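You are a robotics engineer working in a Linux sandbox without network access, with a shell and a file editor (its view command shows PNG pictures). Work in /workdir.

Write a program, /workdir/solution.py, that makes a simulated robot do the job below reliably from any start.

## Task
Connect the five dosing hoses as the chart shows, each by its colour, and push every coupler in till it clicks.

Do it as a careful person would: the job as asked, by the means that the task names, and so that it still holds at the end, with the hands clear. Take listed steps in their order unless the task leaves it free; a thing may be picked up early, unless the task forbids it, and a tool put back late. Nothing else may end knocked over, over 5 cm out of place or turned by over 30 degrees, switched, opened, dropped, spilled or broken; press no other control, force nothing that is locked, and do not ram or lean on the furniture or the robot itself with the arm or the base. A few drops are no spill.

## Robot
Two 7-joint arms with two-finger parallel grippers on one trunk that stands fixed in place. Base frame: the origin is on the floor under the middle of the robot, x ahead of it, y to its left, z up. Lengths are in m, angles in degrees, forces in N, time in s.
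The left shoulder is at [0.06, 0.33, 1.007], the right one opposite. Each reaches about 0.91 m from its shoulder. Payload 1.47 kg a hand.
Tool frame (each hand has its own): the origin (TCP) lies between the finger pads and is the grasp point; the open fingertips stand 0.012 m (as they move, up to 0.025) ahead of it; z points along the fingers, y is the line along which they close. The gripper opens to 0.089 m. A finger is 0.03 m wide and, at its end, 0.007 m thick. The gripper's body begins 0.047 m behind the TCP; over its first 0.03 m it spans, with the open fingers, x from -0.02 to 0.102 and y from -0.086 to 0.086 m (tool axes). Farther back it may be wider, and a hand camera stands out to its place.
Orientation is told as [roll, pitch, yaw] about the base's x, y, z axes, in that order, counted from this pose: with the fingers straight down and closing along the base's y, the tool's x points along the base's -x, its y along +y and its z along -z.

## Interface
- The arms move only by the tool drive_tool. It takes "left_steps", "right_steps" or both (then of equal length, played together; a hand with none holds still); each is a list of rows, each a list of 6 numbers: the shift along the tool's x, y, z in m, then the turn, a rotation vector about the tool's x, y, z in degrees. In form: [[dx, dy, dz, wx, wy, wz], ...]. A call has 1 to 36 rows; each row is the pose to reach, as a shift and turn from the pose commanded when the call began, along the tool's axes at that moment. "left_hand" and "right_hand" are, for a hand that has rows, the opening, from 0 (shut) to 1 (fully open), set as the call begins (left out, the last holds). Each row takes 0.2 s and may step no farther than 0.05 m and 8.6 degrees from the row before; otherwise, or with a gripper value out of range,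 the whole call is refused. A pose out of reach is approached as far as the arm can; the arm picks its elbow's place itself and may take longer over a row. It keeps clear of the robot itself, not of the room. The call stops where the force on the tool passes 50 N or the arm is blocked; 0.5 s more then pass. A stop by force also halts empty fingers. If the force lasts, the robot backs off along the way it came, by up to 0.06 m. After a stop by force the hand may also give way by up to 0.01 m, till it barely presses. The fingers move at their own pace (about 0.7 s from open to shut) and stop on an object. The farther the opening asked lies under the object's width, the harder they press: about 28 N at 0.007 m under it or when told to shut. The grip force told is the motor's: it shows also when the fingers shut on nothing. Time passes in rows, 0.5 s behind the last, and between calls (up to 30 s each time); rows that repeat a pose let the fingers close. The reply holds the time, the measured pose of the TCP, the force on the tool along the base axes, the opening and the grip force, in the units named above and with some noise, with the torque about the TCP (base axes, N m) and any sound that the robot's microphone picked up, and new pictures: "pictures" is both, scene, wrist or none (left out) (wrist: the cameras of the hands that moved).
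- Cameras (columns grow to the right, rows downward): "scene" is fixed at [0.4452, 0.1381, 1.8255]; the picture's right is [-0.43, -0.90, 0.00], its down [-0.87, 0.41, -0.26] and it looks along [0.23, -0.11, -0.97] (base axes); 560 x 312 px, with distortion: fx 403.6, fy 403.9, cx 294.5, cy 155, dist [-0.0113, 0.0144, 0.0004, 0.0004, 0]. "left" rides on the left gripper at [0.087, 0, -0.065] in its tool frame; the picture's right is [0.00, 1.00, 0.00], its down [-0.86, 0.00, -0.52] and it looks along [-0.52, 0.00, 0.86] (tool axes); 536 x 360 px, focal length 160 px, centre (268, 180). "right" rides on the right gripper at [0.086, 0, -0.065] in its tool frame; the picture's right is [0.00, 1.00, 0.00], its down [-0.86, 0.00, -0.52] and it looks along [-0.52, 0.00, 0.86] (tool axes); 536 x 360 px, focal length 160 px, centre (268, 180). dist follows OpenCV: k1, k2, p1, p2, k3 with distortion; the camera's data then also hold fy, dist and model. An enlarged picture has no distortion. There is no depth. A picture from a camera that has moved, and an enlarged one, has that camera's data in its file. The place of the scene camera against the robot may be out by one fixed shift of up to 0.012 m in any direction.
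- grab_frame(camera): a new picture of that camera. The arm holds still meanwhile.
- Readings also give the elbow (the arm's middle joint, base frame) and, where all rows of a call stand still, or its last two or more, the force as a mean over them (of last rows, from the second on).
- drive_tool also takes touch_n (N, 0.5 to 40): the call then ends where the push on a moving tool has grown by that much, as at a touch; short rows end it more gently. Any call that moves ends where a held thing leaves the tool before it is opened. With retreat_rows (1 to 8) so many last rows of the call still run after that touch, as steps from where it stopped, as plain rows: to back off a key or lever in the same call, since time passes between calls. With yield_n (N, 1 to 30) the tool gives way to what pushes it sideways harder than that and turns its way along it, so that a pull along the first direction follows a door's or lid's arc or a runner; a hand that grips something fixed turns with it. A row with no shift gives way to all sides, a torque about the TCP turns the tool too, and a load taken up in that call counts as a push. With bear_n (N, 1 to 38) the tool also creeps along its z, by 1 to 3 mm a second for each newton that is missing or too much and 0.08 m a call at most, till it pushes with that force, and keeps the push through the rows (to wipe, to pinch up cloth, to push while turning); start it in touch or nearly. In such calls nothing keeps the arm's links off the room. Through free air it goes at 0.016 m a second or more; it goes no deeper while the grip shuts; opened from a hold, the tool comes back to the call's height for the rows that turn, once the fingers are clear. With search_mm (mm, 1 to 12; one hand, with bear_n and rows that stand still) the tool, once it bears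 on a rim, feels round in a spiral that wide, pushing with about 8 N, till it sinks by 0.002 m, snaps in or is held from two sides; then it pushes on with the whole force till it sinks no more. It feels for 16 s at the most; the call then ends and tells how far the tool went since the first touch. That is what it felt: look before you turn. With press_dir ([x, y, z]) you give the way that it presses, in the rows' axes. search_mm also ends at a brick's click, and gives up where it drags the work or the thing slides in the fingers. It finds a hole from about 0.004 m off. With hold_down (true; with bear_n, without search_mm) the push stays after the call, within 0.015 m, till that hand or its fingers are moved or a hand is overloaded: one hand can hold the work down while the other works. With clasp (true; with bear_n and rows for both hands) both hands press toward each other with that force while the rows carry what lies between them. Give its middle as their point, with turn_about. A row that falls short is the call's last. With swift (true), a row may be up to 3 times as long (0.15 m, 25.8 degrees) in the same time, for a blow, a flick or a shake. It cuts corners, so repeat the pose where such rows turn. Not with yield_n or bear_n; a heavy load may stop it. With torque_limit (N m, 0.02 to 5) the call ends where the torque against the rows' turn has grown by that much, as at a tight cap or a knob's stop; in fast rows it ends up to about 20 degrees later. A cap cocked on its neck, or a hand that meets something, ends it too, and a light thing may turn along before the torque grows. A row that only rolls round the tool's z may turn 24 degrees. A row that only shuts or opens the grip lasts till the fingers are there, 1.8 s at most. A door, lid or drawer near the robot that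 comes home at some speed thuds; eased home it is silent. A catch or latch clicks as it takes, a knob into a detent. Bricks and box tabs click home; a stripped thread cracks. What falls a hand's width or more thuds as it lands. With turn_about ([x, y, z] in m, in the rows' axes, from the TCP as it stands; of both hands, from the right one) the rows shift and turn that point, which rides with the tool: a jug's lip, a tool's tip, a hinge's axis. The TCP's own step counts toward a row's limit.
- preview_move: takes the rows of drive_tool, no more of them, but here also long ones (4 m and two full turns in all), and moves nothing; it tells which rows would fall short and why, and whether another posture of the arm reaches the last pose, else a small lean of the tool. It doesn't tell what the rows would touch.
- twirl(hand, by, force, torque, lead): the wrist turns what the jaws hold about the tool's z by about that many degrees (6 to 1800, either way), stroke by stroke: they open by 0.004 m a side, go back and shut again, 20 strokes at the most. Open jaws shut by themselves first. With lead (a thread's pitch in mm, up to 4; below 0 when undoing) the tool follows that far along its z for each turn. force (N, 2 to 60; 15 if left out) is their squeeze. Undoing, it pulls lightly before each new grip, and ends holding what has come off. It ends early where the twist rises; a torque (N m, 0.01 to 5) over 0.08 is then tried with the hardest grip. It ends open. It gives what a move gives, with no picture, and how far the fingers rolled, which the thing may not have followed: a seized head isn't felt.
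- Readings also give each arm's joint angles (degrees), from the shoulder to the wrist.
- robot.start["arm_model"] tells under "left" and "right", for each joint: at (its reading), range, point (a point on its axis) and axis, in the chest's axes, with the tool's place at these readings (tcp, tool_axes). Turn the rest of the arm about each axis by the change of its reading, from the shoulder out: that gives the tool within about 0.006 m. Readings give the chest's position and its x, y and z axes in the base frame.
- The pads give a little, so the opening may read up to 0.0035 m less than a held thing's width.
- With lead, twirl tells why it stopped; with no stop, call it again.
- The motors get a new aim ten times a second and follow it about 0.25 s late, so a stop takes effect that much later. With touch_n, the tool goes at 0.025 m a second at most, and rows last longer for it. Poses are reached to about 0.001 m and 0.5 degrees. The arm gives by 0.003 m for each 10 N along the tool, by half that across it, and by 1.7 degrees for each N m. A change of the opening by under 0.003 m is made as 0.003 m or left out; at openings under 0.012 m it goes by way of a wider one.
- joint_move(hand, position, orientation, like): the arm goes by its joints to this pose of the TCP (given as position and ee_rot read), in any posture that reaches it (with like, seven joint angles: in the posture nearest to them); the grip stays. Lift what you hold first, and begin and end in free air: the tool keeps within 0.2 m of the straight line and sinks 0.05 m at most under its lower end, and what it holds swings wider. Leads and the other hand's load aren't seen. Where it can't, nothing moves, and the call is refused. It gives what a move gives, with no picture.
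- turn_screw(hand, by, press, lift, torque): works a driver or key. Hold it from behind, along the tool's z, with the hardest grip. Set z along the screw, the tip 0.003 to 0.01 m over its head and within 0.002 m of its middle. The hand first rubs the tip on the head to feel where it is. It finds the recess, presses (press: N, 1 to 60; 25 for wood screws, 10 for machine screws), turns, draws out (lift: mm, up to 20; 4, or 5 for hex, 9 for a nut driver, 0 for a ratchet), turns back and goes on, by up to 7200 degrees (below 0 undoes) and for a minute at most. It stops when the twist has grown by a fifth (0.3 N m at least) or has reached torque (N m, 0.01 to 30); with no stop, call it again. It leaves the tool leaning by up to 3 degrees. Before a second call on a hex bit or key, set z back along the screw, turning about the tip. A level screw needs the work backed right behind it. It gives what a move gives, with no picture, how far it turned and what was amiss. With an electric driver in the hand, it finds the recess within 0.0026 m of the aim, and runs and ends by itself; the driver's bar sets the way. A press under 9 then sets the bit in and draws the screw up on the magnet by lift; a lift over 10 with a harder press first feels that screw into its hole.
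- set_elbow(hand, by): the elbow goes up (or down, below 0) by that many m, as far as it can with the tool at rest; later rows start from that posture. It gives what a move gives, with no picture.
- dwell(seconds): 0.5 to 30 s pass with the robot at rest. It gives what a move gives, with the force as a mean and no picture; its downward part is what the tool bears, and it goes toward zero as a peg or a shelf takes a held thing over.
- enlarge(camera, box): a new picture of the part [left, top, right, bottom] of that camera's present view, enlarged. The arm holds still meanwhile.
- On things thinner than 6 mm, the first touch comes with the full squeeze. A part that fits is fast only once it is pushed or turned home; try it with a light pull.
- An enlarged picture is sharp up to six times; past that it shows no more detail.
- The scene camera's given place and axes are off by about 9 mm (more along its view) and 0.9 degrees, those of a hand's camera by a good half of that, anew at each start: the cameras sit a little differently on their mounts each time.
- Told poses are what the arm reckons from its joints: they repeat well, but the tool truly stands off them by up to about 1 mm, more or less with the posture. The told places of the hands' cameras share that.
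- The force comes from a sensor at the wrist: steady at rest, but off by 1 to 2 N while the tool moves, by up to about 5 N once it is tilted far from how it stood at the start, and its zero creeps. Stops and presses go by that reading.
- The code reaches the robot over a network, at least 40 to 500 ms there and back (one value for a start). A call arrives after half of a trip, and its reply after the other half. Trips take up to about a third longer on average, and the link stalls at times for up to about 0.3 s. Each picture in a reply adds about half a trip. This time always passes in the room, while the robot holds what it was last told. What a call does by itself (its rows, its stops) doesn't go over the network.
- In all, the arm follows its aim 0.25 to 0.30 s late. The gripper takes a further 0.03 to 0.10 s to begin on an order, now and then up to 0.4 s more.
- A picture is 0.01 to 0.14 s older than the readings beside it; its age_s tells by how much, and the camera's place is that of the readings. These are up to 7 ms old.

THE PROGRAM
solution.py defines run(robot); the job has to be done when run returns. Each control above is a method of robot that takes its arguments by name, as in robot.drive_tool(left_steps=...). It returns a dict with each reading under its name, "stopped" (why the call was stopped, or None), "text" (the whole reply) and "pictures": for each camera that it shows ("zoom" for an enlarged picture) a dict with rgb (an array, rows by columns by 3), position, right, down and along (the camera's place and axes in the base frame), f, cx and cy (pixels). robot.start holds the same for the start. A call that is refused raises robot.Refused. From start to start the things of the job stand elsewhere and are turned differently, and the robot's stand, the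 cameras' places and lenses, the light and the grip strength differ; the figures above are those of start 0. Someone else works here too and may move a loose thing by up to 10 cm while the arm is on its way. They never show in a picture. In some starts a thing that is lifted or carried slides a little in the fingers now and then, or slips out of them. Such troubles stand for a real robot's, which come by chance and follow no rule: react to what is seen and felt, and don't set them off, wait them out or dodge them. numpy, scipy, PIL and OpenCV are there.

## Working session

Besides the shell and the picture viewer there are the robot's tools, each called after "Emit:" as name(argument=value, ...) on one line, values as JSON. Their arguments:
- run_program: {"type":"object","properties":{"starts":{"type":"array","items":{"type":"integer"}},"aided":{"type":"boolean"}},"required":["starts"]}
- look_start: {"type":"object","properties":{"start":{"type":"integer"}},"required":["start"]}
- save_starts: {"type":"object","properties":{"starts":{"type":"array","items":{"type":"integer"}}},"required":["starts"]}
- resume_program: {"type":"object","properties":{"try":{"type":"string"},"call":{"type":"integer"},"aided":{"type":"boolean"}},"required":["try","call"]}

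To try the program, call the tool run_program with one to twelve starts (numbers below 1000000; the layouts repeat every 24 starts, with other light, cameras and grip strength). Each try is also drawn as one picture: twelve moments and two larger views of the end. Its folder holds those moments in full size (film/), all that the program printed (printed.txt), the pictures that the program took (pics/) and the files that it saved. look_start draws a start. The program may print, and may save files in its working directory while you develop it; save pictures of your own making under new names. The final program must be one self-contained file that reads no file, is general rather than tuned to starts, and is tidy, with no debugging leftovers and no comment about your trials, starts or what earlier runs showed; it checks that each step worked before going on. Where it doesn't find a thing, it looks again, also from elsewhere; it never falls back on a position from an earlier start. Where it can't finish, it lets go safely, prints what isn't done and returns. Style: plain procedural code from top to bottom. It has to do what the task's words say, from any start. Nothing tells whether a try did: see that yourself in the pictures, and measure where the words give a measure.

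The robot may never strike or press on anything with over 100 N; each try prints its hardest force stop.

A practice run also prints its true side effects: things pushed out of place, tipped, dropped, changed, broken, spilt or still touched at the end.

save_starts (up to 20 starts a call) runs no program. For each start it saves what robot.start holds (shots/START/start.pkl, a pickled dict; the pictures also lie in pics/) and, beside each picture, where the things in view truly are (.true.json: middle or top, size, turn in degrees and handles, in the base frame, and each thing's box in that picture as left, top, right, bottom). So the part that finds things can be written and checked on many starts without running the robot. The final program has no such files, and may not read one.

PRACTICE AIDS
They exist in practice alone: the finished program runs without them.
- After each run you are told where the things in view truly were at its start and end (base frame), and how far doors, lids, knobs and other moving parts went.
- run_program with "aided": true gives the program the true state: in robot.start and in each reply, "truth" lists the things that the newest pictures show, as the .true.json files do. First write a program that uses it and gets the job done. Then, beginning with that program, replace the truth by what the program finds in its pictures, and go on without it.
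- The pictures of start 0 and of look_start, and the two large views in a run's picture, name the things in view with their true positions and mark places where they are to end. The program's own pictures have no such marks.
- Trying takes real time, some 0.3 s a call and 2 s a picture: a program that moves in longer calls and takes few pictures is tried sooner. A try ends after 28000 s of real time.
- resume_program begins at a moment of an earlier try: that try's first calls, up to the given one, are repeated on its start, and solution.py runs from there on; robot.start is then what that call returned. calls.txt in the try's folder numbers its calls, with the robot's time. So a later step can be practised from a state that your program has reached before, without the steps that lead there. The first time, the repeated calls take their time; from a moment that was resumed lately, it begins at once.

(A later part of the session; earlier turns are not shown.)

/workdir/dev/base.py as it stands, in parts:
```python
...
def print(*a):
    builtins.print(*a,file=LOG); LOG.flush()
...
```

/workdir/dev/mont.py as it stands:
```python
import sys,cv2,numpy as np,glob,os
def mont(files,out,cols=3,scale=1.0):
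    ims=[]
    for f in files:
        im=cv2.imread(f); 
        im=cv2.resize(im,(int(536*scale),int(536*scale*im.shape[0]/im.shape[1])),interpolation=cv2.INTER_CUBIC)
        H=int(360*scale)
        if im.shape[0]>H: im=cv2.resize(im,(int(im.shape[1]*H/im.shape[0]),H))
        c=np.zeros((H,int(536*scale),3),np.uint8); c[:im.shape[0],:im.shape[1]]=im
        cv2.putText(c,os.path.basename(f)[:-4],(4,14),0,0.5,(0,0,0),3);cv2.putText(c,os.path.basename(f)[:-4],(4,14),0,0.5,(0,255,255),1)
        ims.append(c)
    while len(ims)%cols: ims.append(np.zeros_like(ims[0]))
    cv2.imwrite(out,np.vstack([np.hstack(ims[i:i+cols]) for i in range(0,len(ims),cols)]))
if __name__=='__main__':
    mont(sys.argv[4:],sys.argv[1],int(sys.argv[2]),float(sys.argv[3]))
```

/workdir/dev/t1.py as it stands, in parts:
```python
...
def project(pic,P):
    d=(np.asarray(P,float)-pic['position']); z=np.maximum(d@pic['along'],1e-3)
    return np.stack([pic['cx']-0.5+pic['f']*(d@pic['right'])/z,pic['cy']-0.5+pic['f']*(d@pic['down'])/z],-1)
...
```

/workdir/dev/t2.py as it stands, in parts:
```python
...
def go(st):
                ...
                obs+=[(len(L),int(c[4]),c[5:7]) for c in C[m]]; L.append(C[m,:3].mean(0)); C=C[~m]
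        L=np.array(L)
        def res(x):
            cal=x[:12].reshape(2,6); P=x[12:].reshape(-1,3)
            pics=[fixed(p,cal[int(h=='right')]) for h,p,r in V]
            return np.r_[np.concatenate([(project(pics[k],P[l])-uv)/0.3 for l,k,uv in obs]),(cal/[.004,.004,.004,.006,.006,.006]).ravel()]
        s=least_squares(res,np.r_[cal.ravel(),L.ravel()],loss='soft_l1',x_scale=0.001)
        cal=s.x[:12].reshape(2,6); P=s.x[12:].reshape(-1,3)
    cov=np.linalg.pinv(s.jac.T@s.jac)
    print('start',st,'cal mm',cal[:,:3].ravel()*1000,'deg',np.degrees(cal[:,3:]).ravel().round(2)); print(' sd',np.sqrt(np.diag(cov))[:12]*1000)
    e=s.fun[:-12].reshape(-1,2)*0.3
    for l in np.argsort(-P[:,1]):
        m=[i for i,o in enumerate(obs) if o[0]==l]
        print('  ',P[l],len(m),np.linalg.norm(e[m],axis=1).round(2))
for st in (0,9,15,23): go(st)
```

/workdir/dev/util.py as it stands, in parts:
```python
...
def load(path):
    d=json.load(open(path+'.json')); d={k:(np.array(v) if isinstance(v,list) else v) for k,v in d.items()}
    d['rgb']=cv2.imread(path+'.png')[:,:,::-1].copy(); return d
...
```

View /workdir/v/m.png

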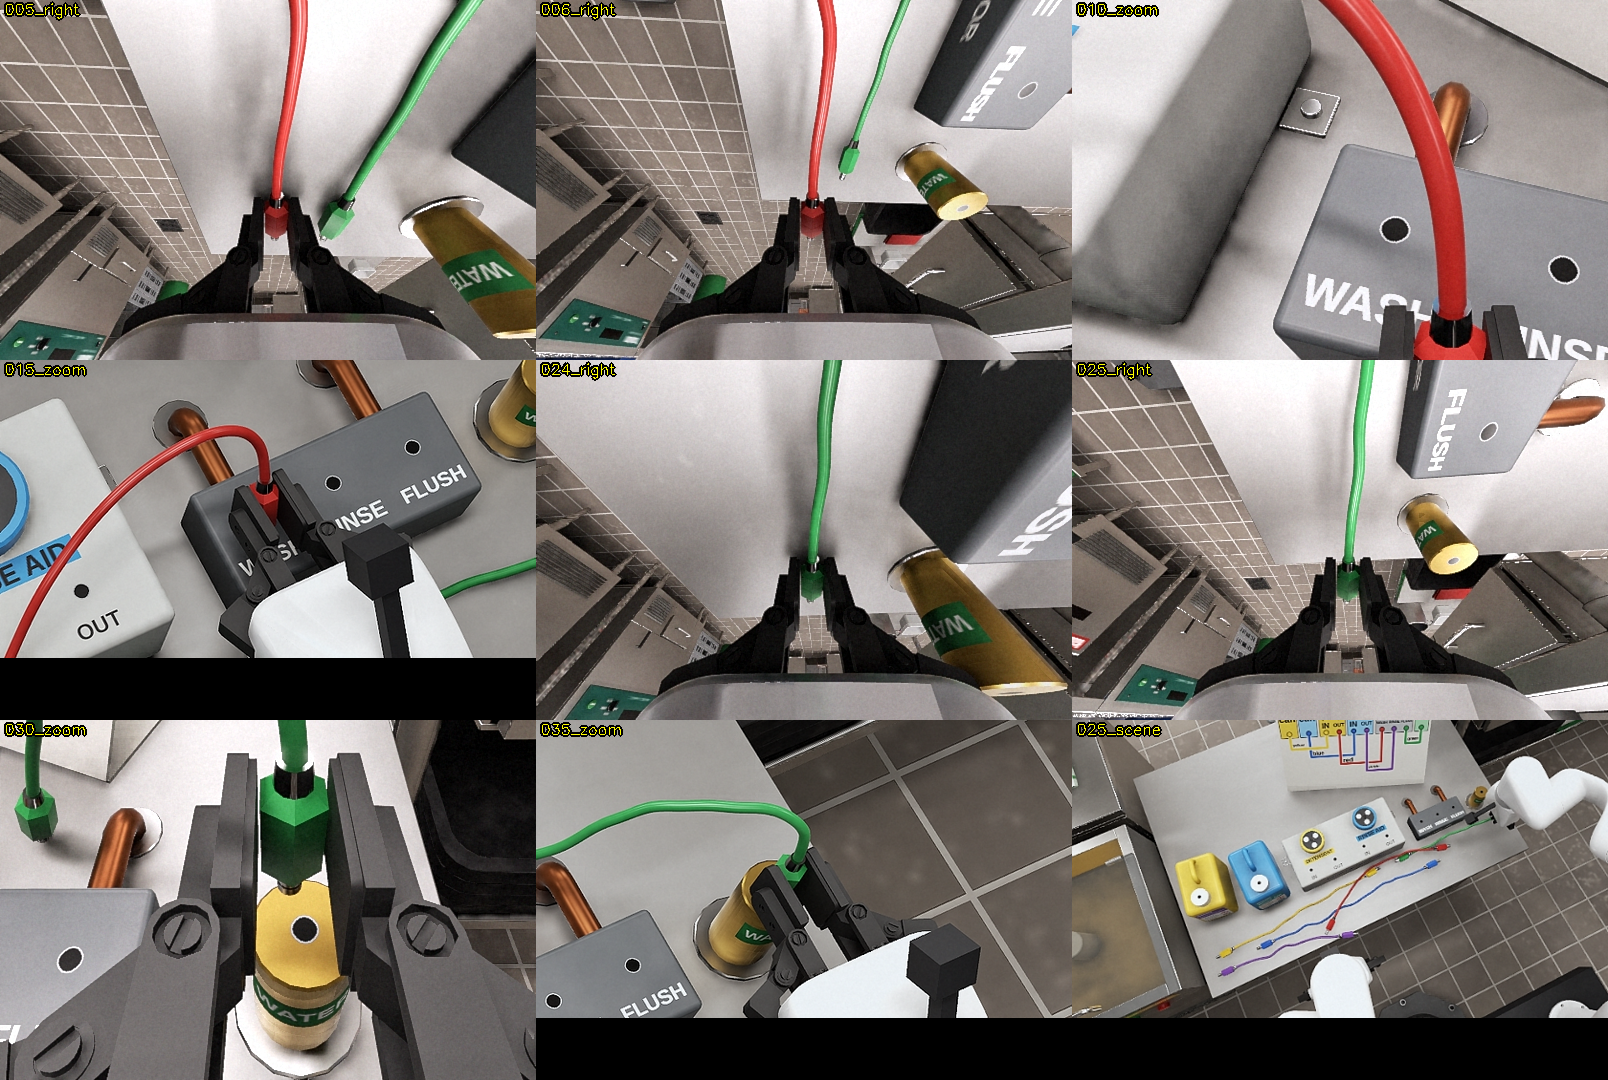

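View /workdir/v/m2.png

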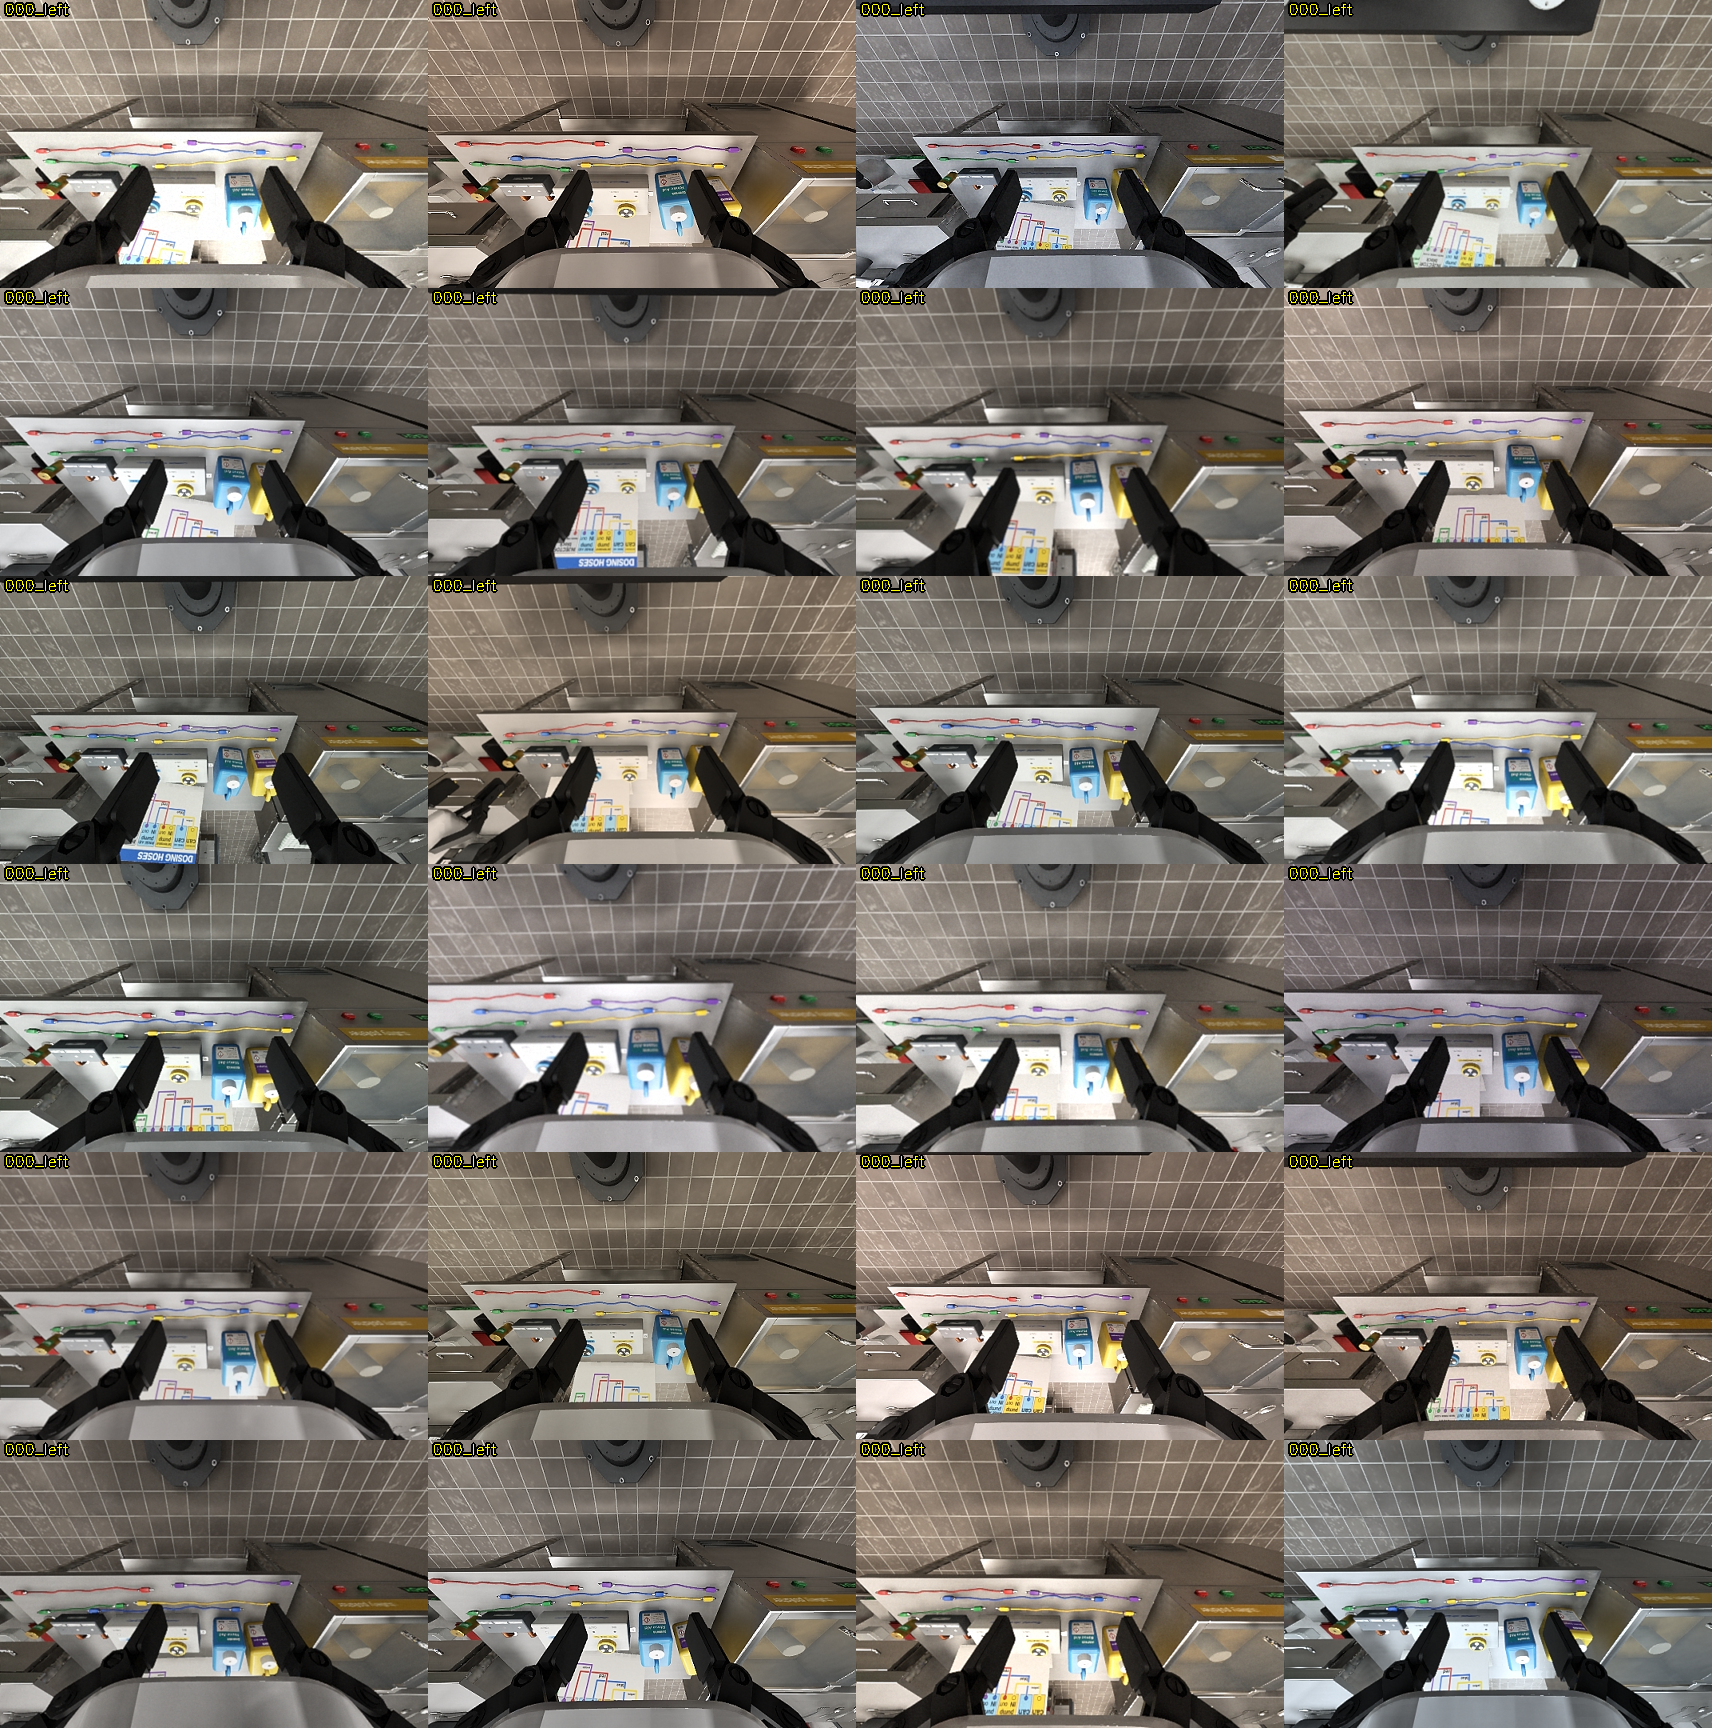

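```bash
cd /workdir && python3 dev/mont.py v/m.png 3 1.0 runs/008_start9/pics/{016_zoom,032_zoom,015_right}.png runs/008_start23/pics/*_zoom.png runs/008_start15/pics/016_zoom.png; python3 - <<'E'
import json,glob,numpy as np
for s in range(24):
    T={}
    for f in glob.glob(f'shots/{s}/pics/*.true.json'):
        for t in json.load(open(f))['things']:
            T[(t['name'],tuple(t.get('centre',t.get('top',[]))))]=t
    names=sorted(set(k[0] for k in T))
    if s==0:
        for k,t in T.items():
            if 'coupler' not in k[0] and 'hose' not in k[0]: print({a:b for a,b in t.items() if a!='box'})
    w=[t for k,t in T.items() if 'water' in k[0].lower()]
    dy=w[0].get('centre',w[0].get('top'))[1]+0.415 if w else np.nan
    out=f'{s:2d} dy {dy:+.3f} '
    for c in ('red','purple','blue','yellow','green'):
        cs=sorted([k[1] for k in T if k[0]==c+' coupler'],key=lambda p:-p[1])
        out+=c[0]+':'+' '.join('%d,%d'%(p[0]*1000,(p[1]-np.nan_to_num(dy))*1000) for p in cs)+' '
    for k,t in T.items():
        if 'jerry' in k[0]: out+=' %s %d,%d/%d'%(k[0][0].upper(),k[1][0]*1000,(k[1][1]-np.nan_to_num(dy))*1000,t['yaw'])
    print(out)
E
```

```text
{'name': 'rinse aid jerrycan', 'centre': [0.769, 0.259, 0.823], 'size': [0.104, 0.15, 0.167], 'yaw': -88.0, 'tilt': 0, 'foot_top_z': [0.74, 0.907]}
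 0 dy +nan r:578,15 596,-411 p:578,438 565,92 b:601,324 609,-202 y:627,433 662,-31 g:662,-116 641,-411  R 769,259/-88
 1 dy +nan r:555,16 556,-410 p:578,443 578,97 b:615,250 612,-276 y:645,416 640,-50 g:661,-124 635,-419  R 743,254/-79
 2 dy +nan r:572,-47 567,-473 p:577,376 560,31 b:602,249 601,-277 y:620,389 632,-77 g:647,-165 634,-460 
 3 dy +nan r:584,106 562,-320 p:563,535 568,189 b:610,301 680,-219 y:615,505 671,43 g:653,-42 675,-337 
 4 dy +nan r:586,-45 584,-471 p:572,399 576,53 b:595,260 618,-266 y:653,390 634,-75 g:655,-162 675,-457  R 757,209/-97
 5 dy +nan r:566,-34 590,-459 p:573,398 561,52 b:607,160 620,-366 y:617,406 634,-60 g:647,-167 638,-463 
 6 dy +nan r:561,12 584,-413 p:584,448 559,103 b:599,312 600,-214 y:635,463 658,-3 g:664,-147 658,-443  R 743,246/-84
 7 dy +nan r:566,65 575,-361 p:560,507 564,161 b:604,292 624,-233 y:628,449 658,-16 g:656,-93 671,-389  R 734,320/-91
 8 dy +nan r:566,-94 582,-519 p:589,332 577,-13 b:599,133 620,-392 y:635,331 649,-135 g:639,-241 621,-537 
 9 dy +nan r:574,119 624,-304 p:583,564 565,219 b:614,370 620,-156 y:629,542 631,76 g:659,-42 663,-338 
10 dy +nan r:578,3 578,-423 p:610,419 578,75 b:608,273 599,-253 y:676,430 642,-35 g:657,-108 636,-403  R 778,253/-85
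11 dy +nan r:574,-18 580,-444 p:570,448 563,102 b:691,295 670,-229 y:623,463 639,-2 g:648,-146 695,-439 
12 dy +nan r:577,103 572,-323 p:580,552 569,206 b:611,300 601,-226 y:638,566 651,100 g:663,-16 643,-312  R 780,359/-91
13 dy +nan r:561,-14 576,-439 p:583,461 582,115 b:613,273 613,-253 y:621,436 660,-29 g:658,-146 683,-441  R 754,261/-89
14 dy +nan r:571,-88 582,-514 p:593,343 578,-3 b:619,105 618,-421 y:652,337 639,-129 g:662,-225 634,-520  R 756,169/-91
15 dy +nan r:588,-105 590,-531 p:601,357 563,13 b:617,160 608,-366 y:642,341 646,-125 g:645,-249 676,-543  R 750,157/-85
16 dy +nan r:581,-11 578,-437 p:577,459 563,113 b:599,301 599,-225 y:617,466 629,0 g:651,-96 684,-390  R 767,275/-90
17 dy +nan r:562,47 559,-379 p:612,495 578,152 b:649,314 617,-208 y:660,509 659,43 g:643,-73 646,-369  R 744,316/-94
18 dy +nan r:578,32 559,-394 p:568,472 567,126 b:619,295 613,-231 y:644,473 658,7 g:644,-63 660,-358 
19 dy +nan r:584,-8 616,-433 p:556,454 567,108 b:602,257 623,-268 y:639,449 652,-17 g:641,-151 676,-444 
20 dy +nan r:579,-49 589,-475 p:556,409 562,63 b:667,260 671,-266 y:645,386 635,-80 g:647,-157 676,-452  R 782,224/-91
21 dy +nan r:586,-100 558,-525 p:597,350 575,5 b:614,181 619,-345 y:635,350 652,-115 g:650,-212 693,-505  R 761,163/-87
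22 dy +nan r:576,2 582,-424 p:605,429 580,84 b:607,307 605,-219 y:672,428 652,-37 g:652,-129 684,-424  R 783,252/-90
23 dy +nan r:564,-39 575,-465 p:567,394 560,48 b:662,244 680,-282 y:615,413 648,-52 g:645,-151 677,-445  R 807,201/-81
```

View /workdir/v/m.png

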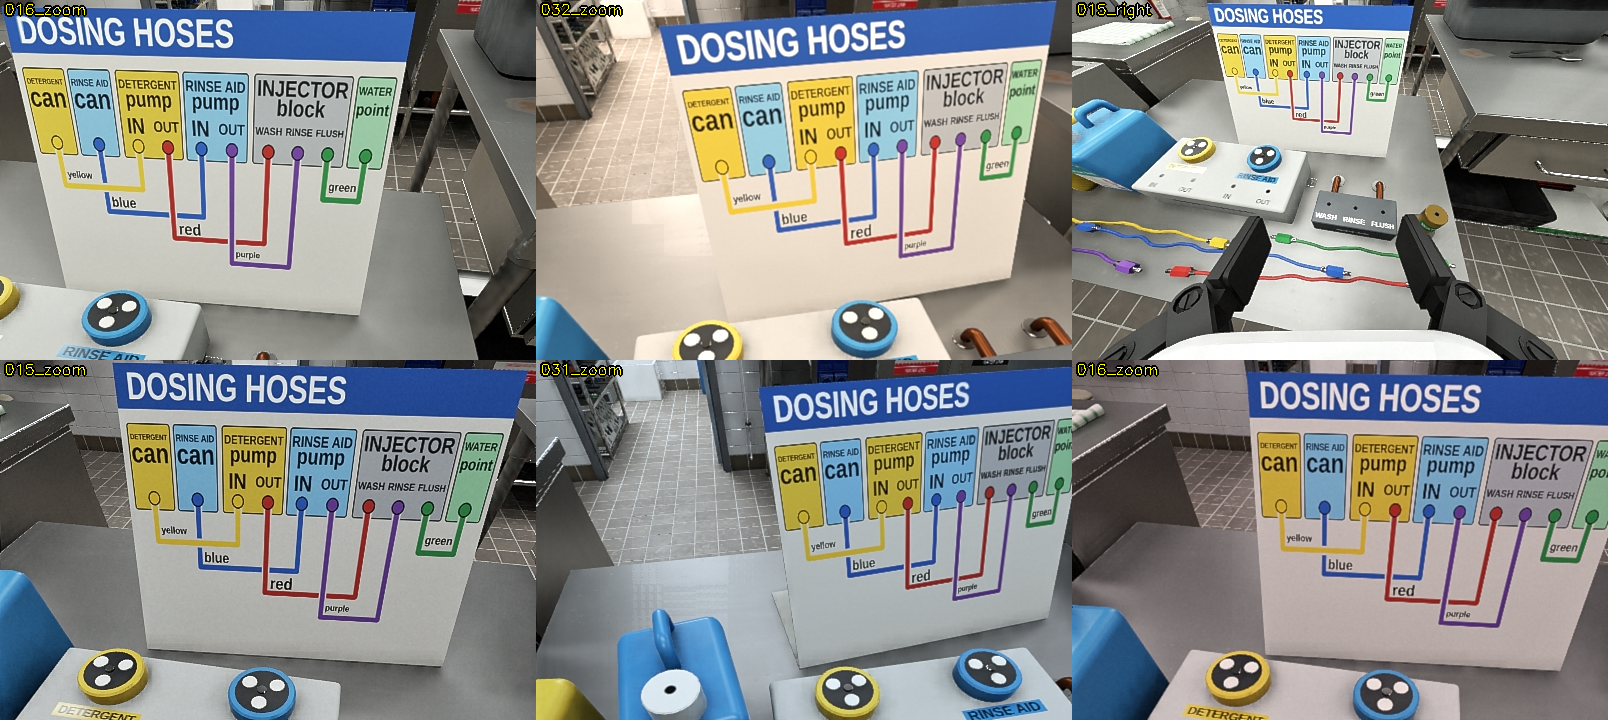

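```bash
cd /workdir && sed -i 's/^for st in (0,9,15,23): go(st)/if __name__=="__main__":\n  for st in (0,9,15,23): go(st)/; s/^    cov=np.linalg.pinv/    pickle.dump(([(h,fixed(p,cal[int(h=="right")])) for h,p,r in V],P,cal),open(f"dev\/cal{st}.pkl","wb"))\n    cov=np.linalg.pinv/' dev/t2.py && python3 dev/t2.py >/dev/null && cat > dev/t3.py <<'E'
from t1 import *
V,P,cal=pickle.load(open('dev/cal0.pkl','rb'))
w=np.array([0.730,-0.4147,0.74])
boxes=[(-0.04,0.10,0.262,0.588,0.07),(-0.035,0.025,0.06,0.22,0.045),(-0.017,0.017,-0.017,0.017,0.07),(-0.2,0.3,-0.06,0.92,0.0),(-0.2,0.3,0.96,1.4,0.16)]
ims=[]
for k in (0,2,3,6,7,8):
    h,p=V[k]; s=2
    im=cv2.resize(p['rgb'][:,:,::-1],None,fx=s,fy=s,interpolation=cv2.INTER_CUBIC)
    for x0,x1,y0,y1,hh in boxes:
        c=np.array([[x,y,z] for z in (0,hh) for x,y in ((x0,y0),(x1,y0),(x1,y1),(x0,y1))])+w
        for a,b in [(0,1),(1,2),(2,3),(3,0),(4,5),(5,6),(6,7),(7,4),(0,4),(1,5),(2,6),(3,7)]:
            pts=c[a]+np.linspace(0,1,30)[:,None]*(c[b]-c[a]); pts=pts[(pts-p['position'])@p['along']>0.02]
            if len(pts)>1: cv2.polylines(im,[((project(p,pts)+0.5)*s-0.5).round().astype(np.int32)],False,(255,0,255),1)
    ims.append(im[:600])
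cv2.imwrite('v/m.png',np.vstack([np.hstack(ims[i:i+2]) for i in (0,2,4)]))
E
python3 dev/t3.py
```

```text
(no output)
```

View /workdir/v/m.png

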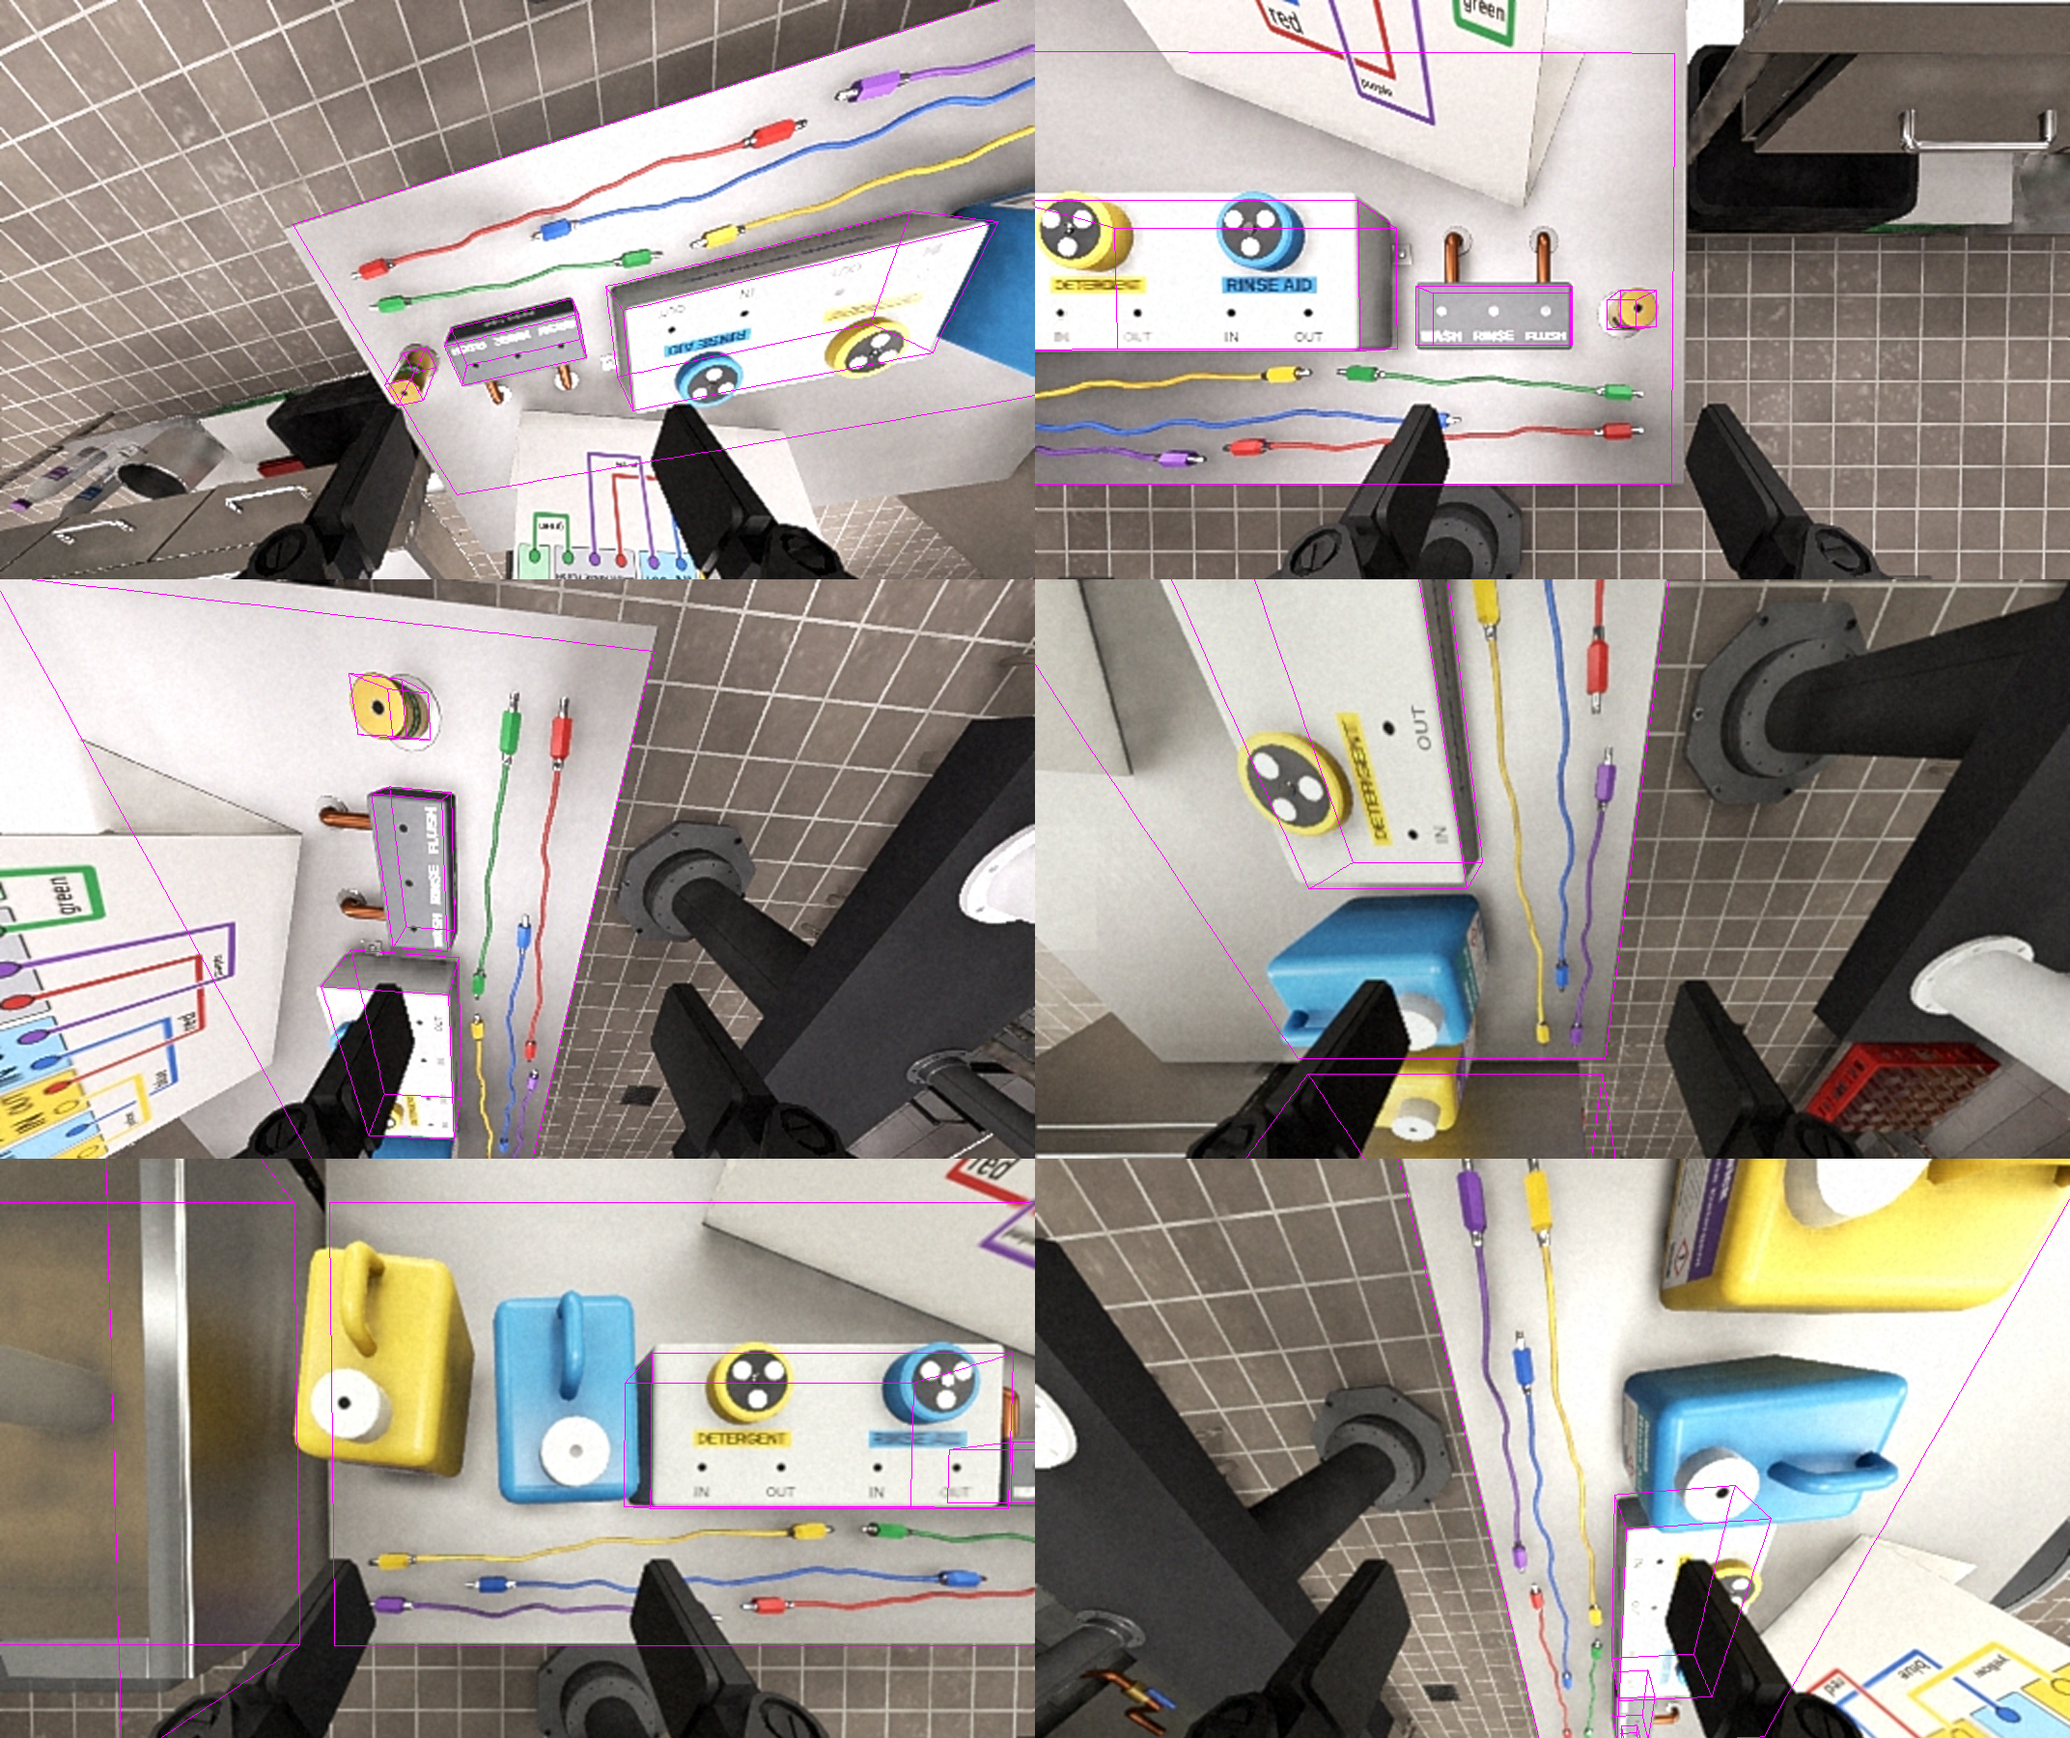

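```bash
cd /workdir && cat > dev/t4.py <<'E'
import json,glob,numpy as np,cv2
from collections import defaultdict
def balance(rgb):
    f=rgb.astype(np.float32); s=f[::4,::4].reshape(-1,3)
    top=s.max(1); sat=1-s.min(1)/(top+1)
    ok=(top>100)&(top<245)&(sat<0.25)
    g=np.median(s[ok]/s[ok].mean(1,keepdims=True),0)
    return f/g,g
st=defaultdict(list); G=[]
for s in range(24):
  for cam in ('left','right','scene'):
    im=cv2.imread(f'shots/{s}/pics/000_{cam}.png')[:,:,::-1]
    f,g=balance(im); G.append(g)
    hsv=cv2.cvtColor(f/255,cv2.COLOR_RGB2HSV)
    for t in json.load(open(f'shots/{s}/pics/000_{cam}.true.json'))['things']:
        if 'coupler' in t['name']:
            l,tp,r,b=t['box']; p=hsv[max(tp,0):b+1,max(l,0):r+1].reshape(-1,3)
            if len(p)<30: continue
            k=np.argsort(-p[:,1]*p[:,2])[:max(4,len(p)//10)]
            h=(p[k,0]+30)%360-30
            if np.median(p[k,1])>0.3: st[t['name']].append([np.median(h),np.median(p[k,1]),np.median(p[k,2])])
np.set_printoptions(precision=2,suppress=True)
print(np.percentile(G,[0,50,100],axis=0))
for k,v in st.items(): print(k,len(v)); print(np.percentile(v,[2,10,50,90,98],axis=0).T)
E
python3 dev/t4.py; python3 - <<'E'
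import pickle
s=pickle.load(open('/workdir/shots/13/start.pkl','rb'))
print({k:(v if k!='rgb' else v.shape) for k,v in s['pictures']['left'].items()})
print(s['arm_model']['right']); print(list(s))
import numpy as np
for i in range(24):
    s=pickle.load(open(f'/workdir/shots/{i}/start.pkl','rb'))
    print(i,[round(s['pictures'][c]['f']) for c in ('left','right')],s['left_position'],s['right_position'],s['left_joint angles'][6],s['right_joint angles'][6],s['chest position'])
E
```

```text
{'position': array([0.4026, 0.2509, 1.0796]), 'right': array([-6.0e-04,  1.0e+00,  1.3e-03]), 'down': array([ 8.561e-01, -2.000e-04,  5.169e-01]), 'along': array([ 0.5169,  0.0015, -0.8561]), 'f': 159.8, 'cx': 268.0, 'cy': 180.0, 'age_s': 0.026, 'rgb': (360, 536, 3)}
{'at': [108.6, -27.0, -69.14, 108.36, -25.78, 82.87, -134.8], 'range': [[-175.0, 175.0], [-116.0, 118.0], [-175.0, 175.0], [-3.0, 181.0], [-175.0, 175.0], [-95.0, 178.0], [-175.0, 175.0]], 'point': [[0.06, -0.33, 0.0], [0.06, -0.33, 0.0], [0.1024, -0.4561, 0.2611], [0.1436, -0.4246, 0.2696], [0.4128, -0.2006, 0.2955], [0.4128, -0.2006, 0.2955], [0.4666, -0.1474, 0.1982]], 'axis': [[0.0, 0.0, 1.0], [-0.9478, -0.319, 0.0], [0.1448, -0.4303, 0.891], [-0.6031, 0.6755, 0.4242], [0.6988, 0.7039, -0.1272], [-0.7103, 0.7038, -0.0079], [0.0034, -0.0078, -1.0]], 'slides': [False, False, False, False, False, False, False], 'tcp': [0.4671, -0.1485, 0.0484], 'tool_axes': [[-1.0, -0.0011, -0.0034], [-0.0011, 1.0, -0.0078], [0.0034, -0.0078, -1.0]]}
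['stopped', 'text', 'clock', 'left_position', 'left_ee_rot', 'left_ft_force', 'left_moment', 'left_finger_gap', 'left_grasp_force', 'left_joint angles', 'left_elbow', 'right_position', 'right_ee_rot', 'right_ft_force', 'right_moment', 'right_finger_gap', 'right_grasp_force', 'right_joint angles', 'right_elbow', 'chest position', 'chest axes', 'pictures', 'arm_model']
0 [160, 160] [0.4346, 0.1606, 1.0413] [0.3562, -0.1634, 1.1227] -152.7 -137.6 [-0.0, -0.0001, 1.0071]
1 [160, 160] [0.44, 0.1421, 1.0227] [0.4226, -0.1888, 1.0514] -151.6 -138.7 [0.0, 0.0001, 1.0069]
2 [160, 160] [0.3812, 0.0883, 1.1215] [0.3627, -0.1477, 1.1192] -140.8 -138.5 [0.0, 0.0002, 1.0071]
3 [160, 160] [0.3307, 0.2107, 1.1231] [0.3862, -0.0656, 1.0768] -135.1 -141.1 [-0.0001, 0.0, 1.007]
4 [160, 160] [0.4386, 0.1482, 1.0582] [0.3467, -0.1828, 1.1161] -151.9 -138.1 [-0.0001, -0.0, 1.0069]
5 [160, 160] [0.3795, 0.0971, 1.1064] [0.3357, -0.2019, 1.1231] -140.9 -136.5 [-0.0002, 0.0, 1.007]
6 [160, 160] [0.4199, 0.1963, 1.0482] [0.4393, -0.1451, 1.0163] -154.7 -141.7 [-0.0, -0.0, 1.007]
7 [160, 160] [0.4575, 0.237, 1.0744] [0.3719, -0.1247, 1.1189] -154.2 -140.6 [-0.0001, -0.0, 1.0071]
8 [160, 160] [0.3784, 0.1005, 1.1018] [0.406, -0.2807, 1.1223] -140.9 -136.0 [0.0001, 0.0001, 1.007]
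9 [160, 160] [0.3887, 0.251, 1.1029] [0.5385, -0.0838, 1.0262] -134.3 -148.0 [-0.0001, -0.0, 1.0069]
10 [160, 160] [0.4192, 0.1975, 1.0703] [0.4216, -0.1915, 1.0662] -155.0 -139.1 [0.0001, 0.0001, 1.0069]
11 [160, 160] [0.42, 0.1956, 1.0396] [0.4308, -0.1706, 1.0166] -154.6 -139.9 [-0.0, 0.0001, 1.007]
12 [160, 160] [0.43, 0.3157, 1.0234] [0.3755, -0.1089, 1.0737] -154.0 -139.5 [0.0001, 0.0001, 1.0071]
13 [160, 160] [0.4892, 0.2504, 1.0152] [0.4671, -0.1484, 1.0554] -136.8 -134.8 [-0.0, -0.0, 1.007]
14 [160, 160] [0.4517, 0.1016, 1.0354] [0.3909, -0.2475, 1.0832] -149.9 -139.0 [0.0001, -0.0, 1.0069]
15 [160, 160] [0.4551, 0.0842, 1.0265] [0.388, -0.2513, 1.1202] -148.3 -139.7 [0.0, 0.0001, 1.007]
16 [160, 160] [0.4187, 0.1978, 1.0244] [0.3743, -0.1154, 1.1036] -140.0 -140.1 [0.0001, 0.0002, 1.0069]
17 [160, 160] [0.4119, 0.2104, 1.0877] [0.4266, -0.1789, 1.0626] -156.1 -139.3 [0.0002, 0.0001, 1.007]
18 [160, 160] [0.3863, 0.2551, 1.1046] [0.4445, -0.1291, 1.0316] -134.1 -149.1 [0.0, -0.0001, 1.0069]
19 [160, 160] [0.3671, 0.1364, 1.0842] [0.4381, -0.2259, 1.1184] -138.6 -137.7 [-0.0, -0.0002, 1.0069]
20 [160, 160] [0.4273, 0.1777, 1.0318] [0.3918, -0.2459, 1.0762] -153.7 -138.9 [-0.0, -0.0001, 1.0069]
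21 [160, 160] [0.4489, 0.1133, 1.0342] [0.4141, -0.2069, 1.0441] -151.0 -138.3 [-0.0001, -0.0, 1.0072]
22 [160, 160] [0.4163, 0.2022, 1.0385] [0.3735, -0.1179, 1.0717] -136.3 -140.3 [0.0002, -0.0001, 1.007]
23 [160, 160] [0.4471, 0.1175, 1.0486] [0.4052, -0.2233, 1.0678] -149.9 -139.0 [-0.0, -0.0001, 1.0071]Traceback (most recent call last):
  File "/workdir/dev/t4.py", line 17, in <module>
    l,tp,r,b=t['box']; p=hsv[max(tp,0):b+1,max(l,0):r+1].reshape(-1,3)
             ~^^^^^^^
KeyError: 'box'
```

```bash
cd /workdir && sed -i "s/if 'coupler' in t\['name'\]:/if 'coupler' in t['name'] and 'box' in t:/" dev/t4.py && python3 dev/t4.py; python3 - <<'E'
import pickle,numpy as np
for st in (0,9):
  V=pickle.load(open(f'/workdir/runs/008_start{st}/views.pkl','rb'))
  print(V[0][1].keys(), V[0][1]['f'],V[5][1]['f'])
  print(open(f'/workdir/runs/008_start{st}/log.txt').read() if st==0 else '')
E
```

```text
[[0.96 0.97 0.89]
 [1.05 1.   0.95]
 [1.12 1.02 1.04]]
blue coupler 144
[[218.23 218.81 220.21 222.08 222.62]
 [  0.45   0.52   0.65   0.73   0.75]
 [  0.57   0.66   0.81   0.94   1.03]]
green coupler 141
[[132.81 134.96 138.16 142.68 144.92]
 [  0.33   0.38   0.46   0.55   0.61]
 [  0.51   0.57   0.68   0.78   0.84]]
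red coupler 143
[[-1.77 -1.12  0.19  1.64  1.91]
 [ 0.43  0.48  0.58  0.67  0.71]
 [ 0.58  0.68  0.77  0.85  0.9 ]]
yellow coupler 142
[[47.74 49.87 53.03 60.33 66.93]
 [ 0.42  0.46  0.61  0.7   0.73]
 [ 0.68  0.81  0.89  0.97  1.  ]]
purple coupler 142
[[262.61 264.42 266.85 270.25 271.62]
 [  0.39   0.42   0.5    0.57   0.58]
 [  0.54   0.63   0.73   0.87   0.97]]
dict_keys(['position', 'right', 'down', 'along', 'f', 'cx', 'cy', 'age_s', 'rgb']) 159.8 159.8
left jm [0.4  0.33 1.1 ] got [0.4001 0.3306 1.1001] ang 0.3 like [  -0.  -26.    0.  120.   -0.   86. -150.] 0.0 [-0.1, -26.5, 0.0, 120.4, 0.1, 85.9, -150.3] None dt 1.8 [-0.4, 0.2, 0.2]
right jm [ 0.62 -0.24  1.03] got [ 0.6199 -0.2399  1.0294] ang 0.2 like [   9.   18.    0.   84.    0.   78. -156.] 0.0 [8.1, 18.1, 1.3, 83.5, -0.3, 78.6, -155.7] None dt 2.4 [-0.4, 0.5, 0.3]
right jm [ 0.62 -0.18  1.  ] got [ 0.6198 -0.1795  1.0001] ang 0.1 like [ 15.  21.   0.  85.   0.  75. -75.] 0.0 [15.1, 20.7, -0.1, 84.6, 0.2, 74.7, -75.1] None dt 3.7 [0.0, -0.3, -0.1]
right jm [ 0.66 -0.34  1.  ] got [ 0.6598 -0.3402  0.9999] ang 0.4 like [ -1.   5.   0. 117.   1.  28.  -2.] 0.0 [1.4, 5.4, -2.6, 117.2, 2.4, 27.3, -2.9] None dt 3.7 [1.0, -0.5, 0.5]
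right jm [ 0.62 -0.32  1.  ] got [ 0.6204 -0.3201  1.    ] ang 0.1 like [ 1. 17.  0. 90.  0. 73. 86.] 0.0 [4.0, 16.6, -3.6, 90.5, 1.0, 72.9, 85.4] None dt 3.8 [0.0, -0.2, 0.0]
right jm [ 0.6  -0.24  1.  ] got [ 0.5993 -0.2399  0.9995] ang 0.2 like [ 10.  -4.   1. 128. -11.  27.  19.] 0.0 [6.9, -4.1, 3.5, 127.9, -11.0, 26.9, 18.8] None dt 3.5 [1.0, -0.2, 0.2]
right jm [ 0.62 -0.16  0.97] got [ 0.6204 -0.1595  0.9702] ang 0.1 like [ 26.  13.  -2. 141.  20. -40.  -9.] 0.0 [25.8, 13.0, -1.7, 141.1, 19.8, -40.0, -9.0] None dt 2.7 [2.0, -1.1, 0.2]
right jm [ 0.45 -0.36  1.05] got [ 0.4494 -0.3608  1.0501] ang 0.2 like [ -4. -40.  -1. 149.   3.  41.  -7.] 0.0 [-2.7, -39.8, -2.7, 149.0, 1.7, 41.0, -6.3] None dt 4.6 [1.1, -0.5, 0.1]
left jm [0.62 0.2  1.03] got [0.6203 0.1995 1.0303] ang 0.3 like [  13.   20.   -0.   81.   -0.   79. -152.] 0.0 [12.9, 19.9, 0.3, 80.8, -0.2, 79.6, -151.6] None dt 2.1 [-0.4, -0.1, 0.5]
left jm [0.62 0.14 1.  ] got [0.6201 0.1401 0.9998] ang 0.3 like [ 19.  23.  -0.  81.  -0.  76. -71.] 0.0 [17.7, 23.6, 1.2, 80.4, -0.3, 76.2, -71.1] None dt 3.9 [-0.1, 0.3, 0.1]
left jm [0.66 0.3  1.  ] got [0.6595 0.3004 1.0004] ang 0.3 like [  3.   6.  -0. 117.  -3.  28.   6.] 0.0 [4.6, 5.5, -1.6, 116.7, -2.9, 27.9, 5.5] None dt 3.7 [-0.4, -0.2, 1.0]
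left jm [0.62 0.28 1.  ] got [0.6201 0.2801 1.0002] ang 0.2 like [ 5. 17. -0. 90. -0. 73. 90.] 0.0 [7.8, 17.1, -3.2, 89.7, 1.2, 73.3, 89.4] None dt 3.8 [-0.3, 0.5, -0.1]
left jm [0.6 0.2 1. ] got [0.6003 0.1997 0.9998] ang 0.5 like [ 15.  -2.   0. 125. -16.  29.  27.] 0.0 [10.9, -2.2, 4.1, 125.2, -15.7, 28.7, 26.6] None dt 3.3 [-0.2, 0.5, 0.4]
left jm [0.62 0.12 0.97] got [0.6203 0.1197 0.9704] ang 0.2 like [  16.    6.    5.  123. -145.   17.  150.] 0.0 [11.1, 6.5, 9.6, 123.1, -143.6, 17.5, 148.4] None dt 3.9 [0.1, 0.5, 0.6]
left jm [0.45 0.36 1.05] got [0.45   0.3604 1.0501] ang 0.2 like [-116.  -62.   54.  126. -105.  -90.  107.] 0.0004 [-106.5, -50.8, 54.7, 124.6, -113.5, -78.0, 113.1] None dt 5.3 [0.1, 0.3, 0.9]

dict_keys(['position', 'right', 'down', 'along', 'f', 'cx', 'cy', 'age_s', 'rgb']) 159.8 159.8
```

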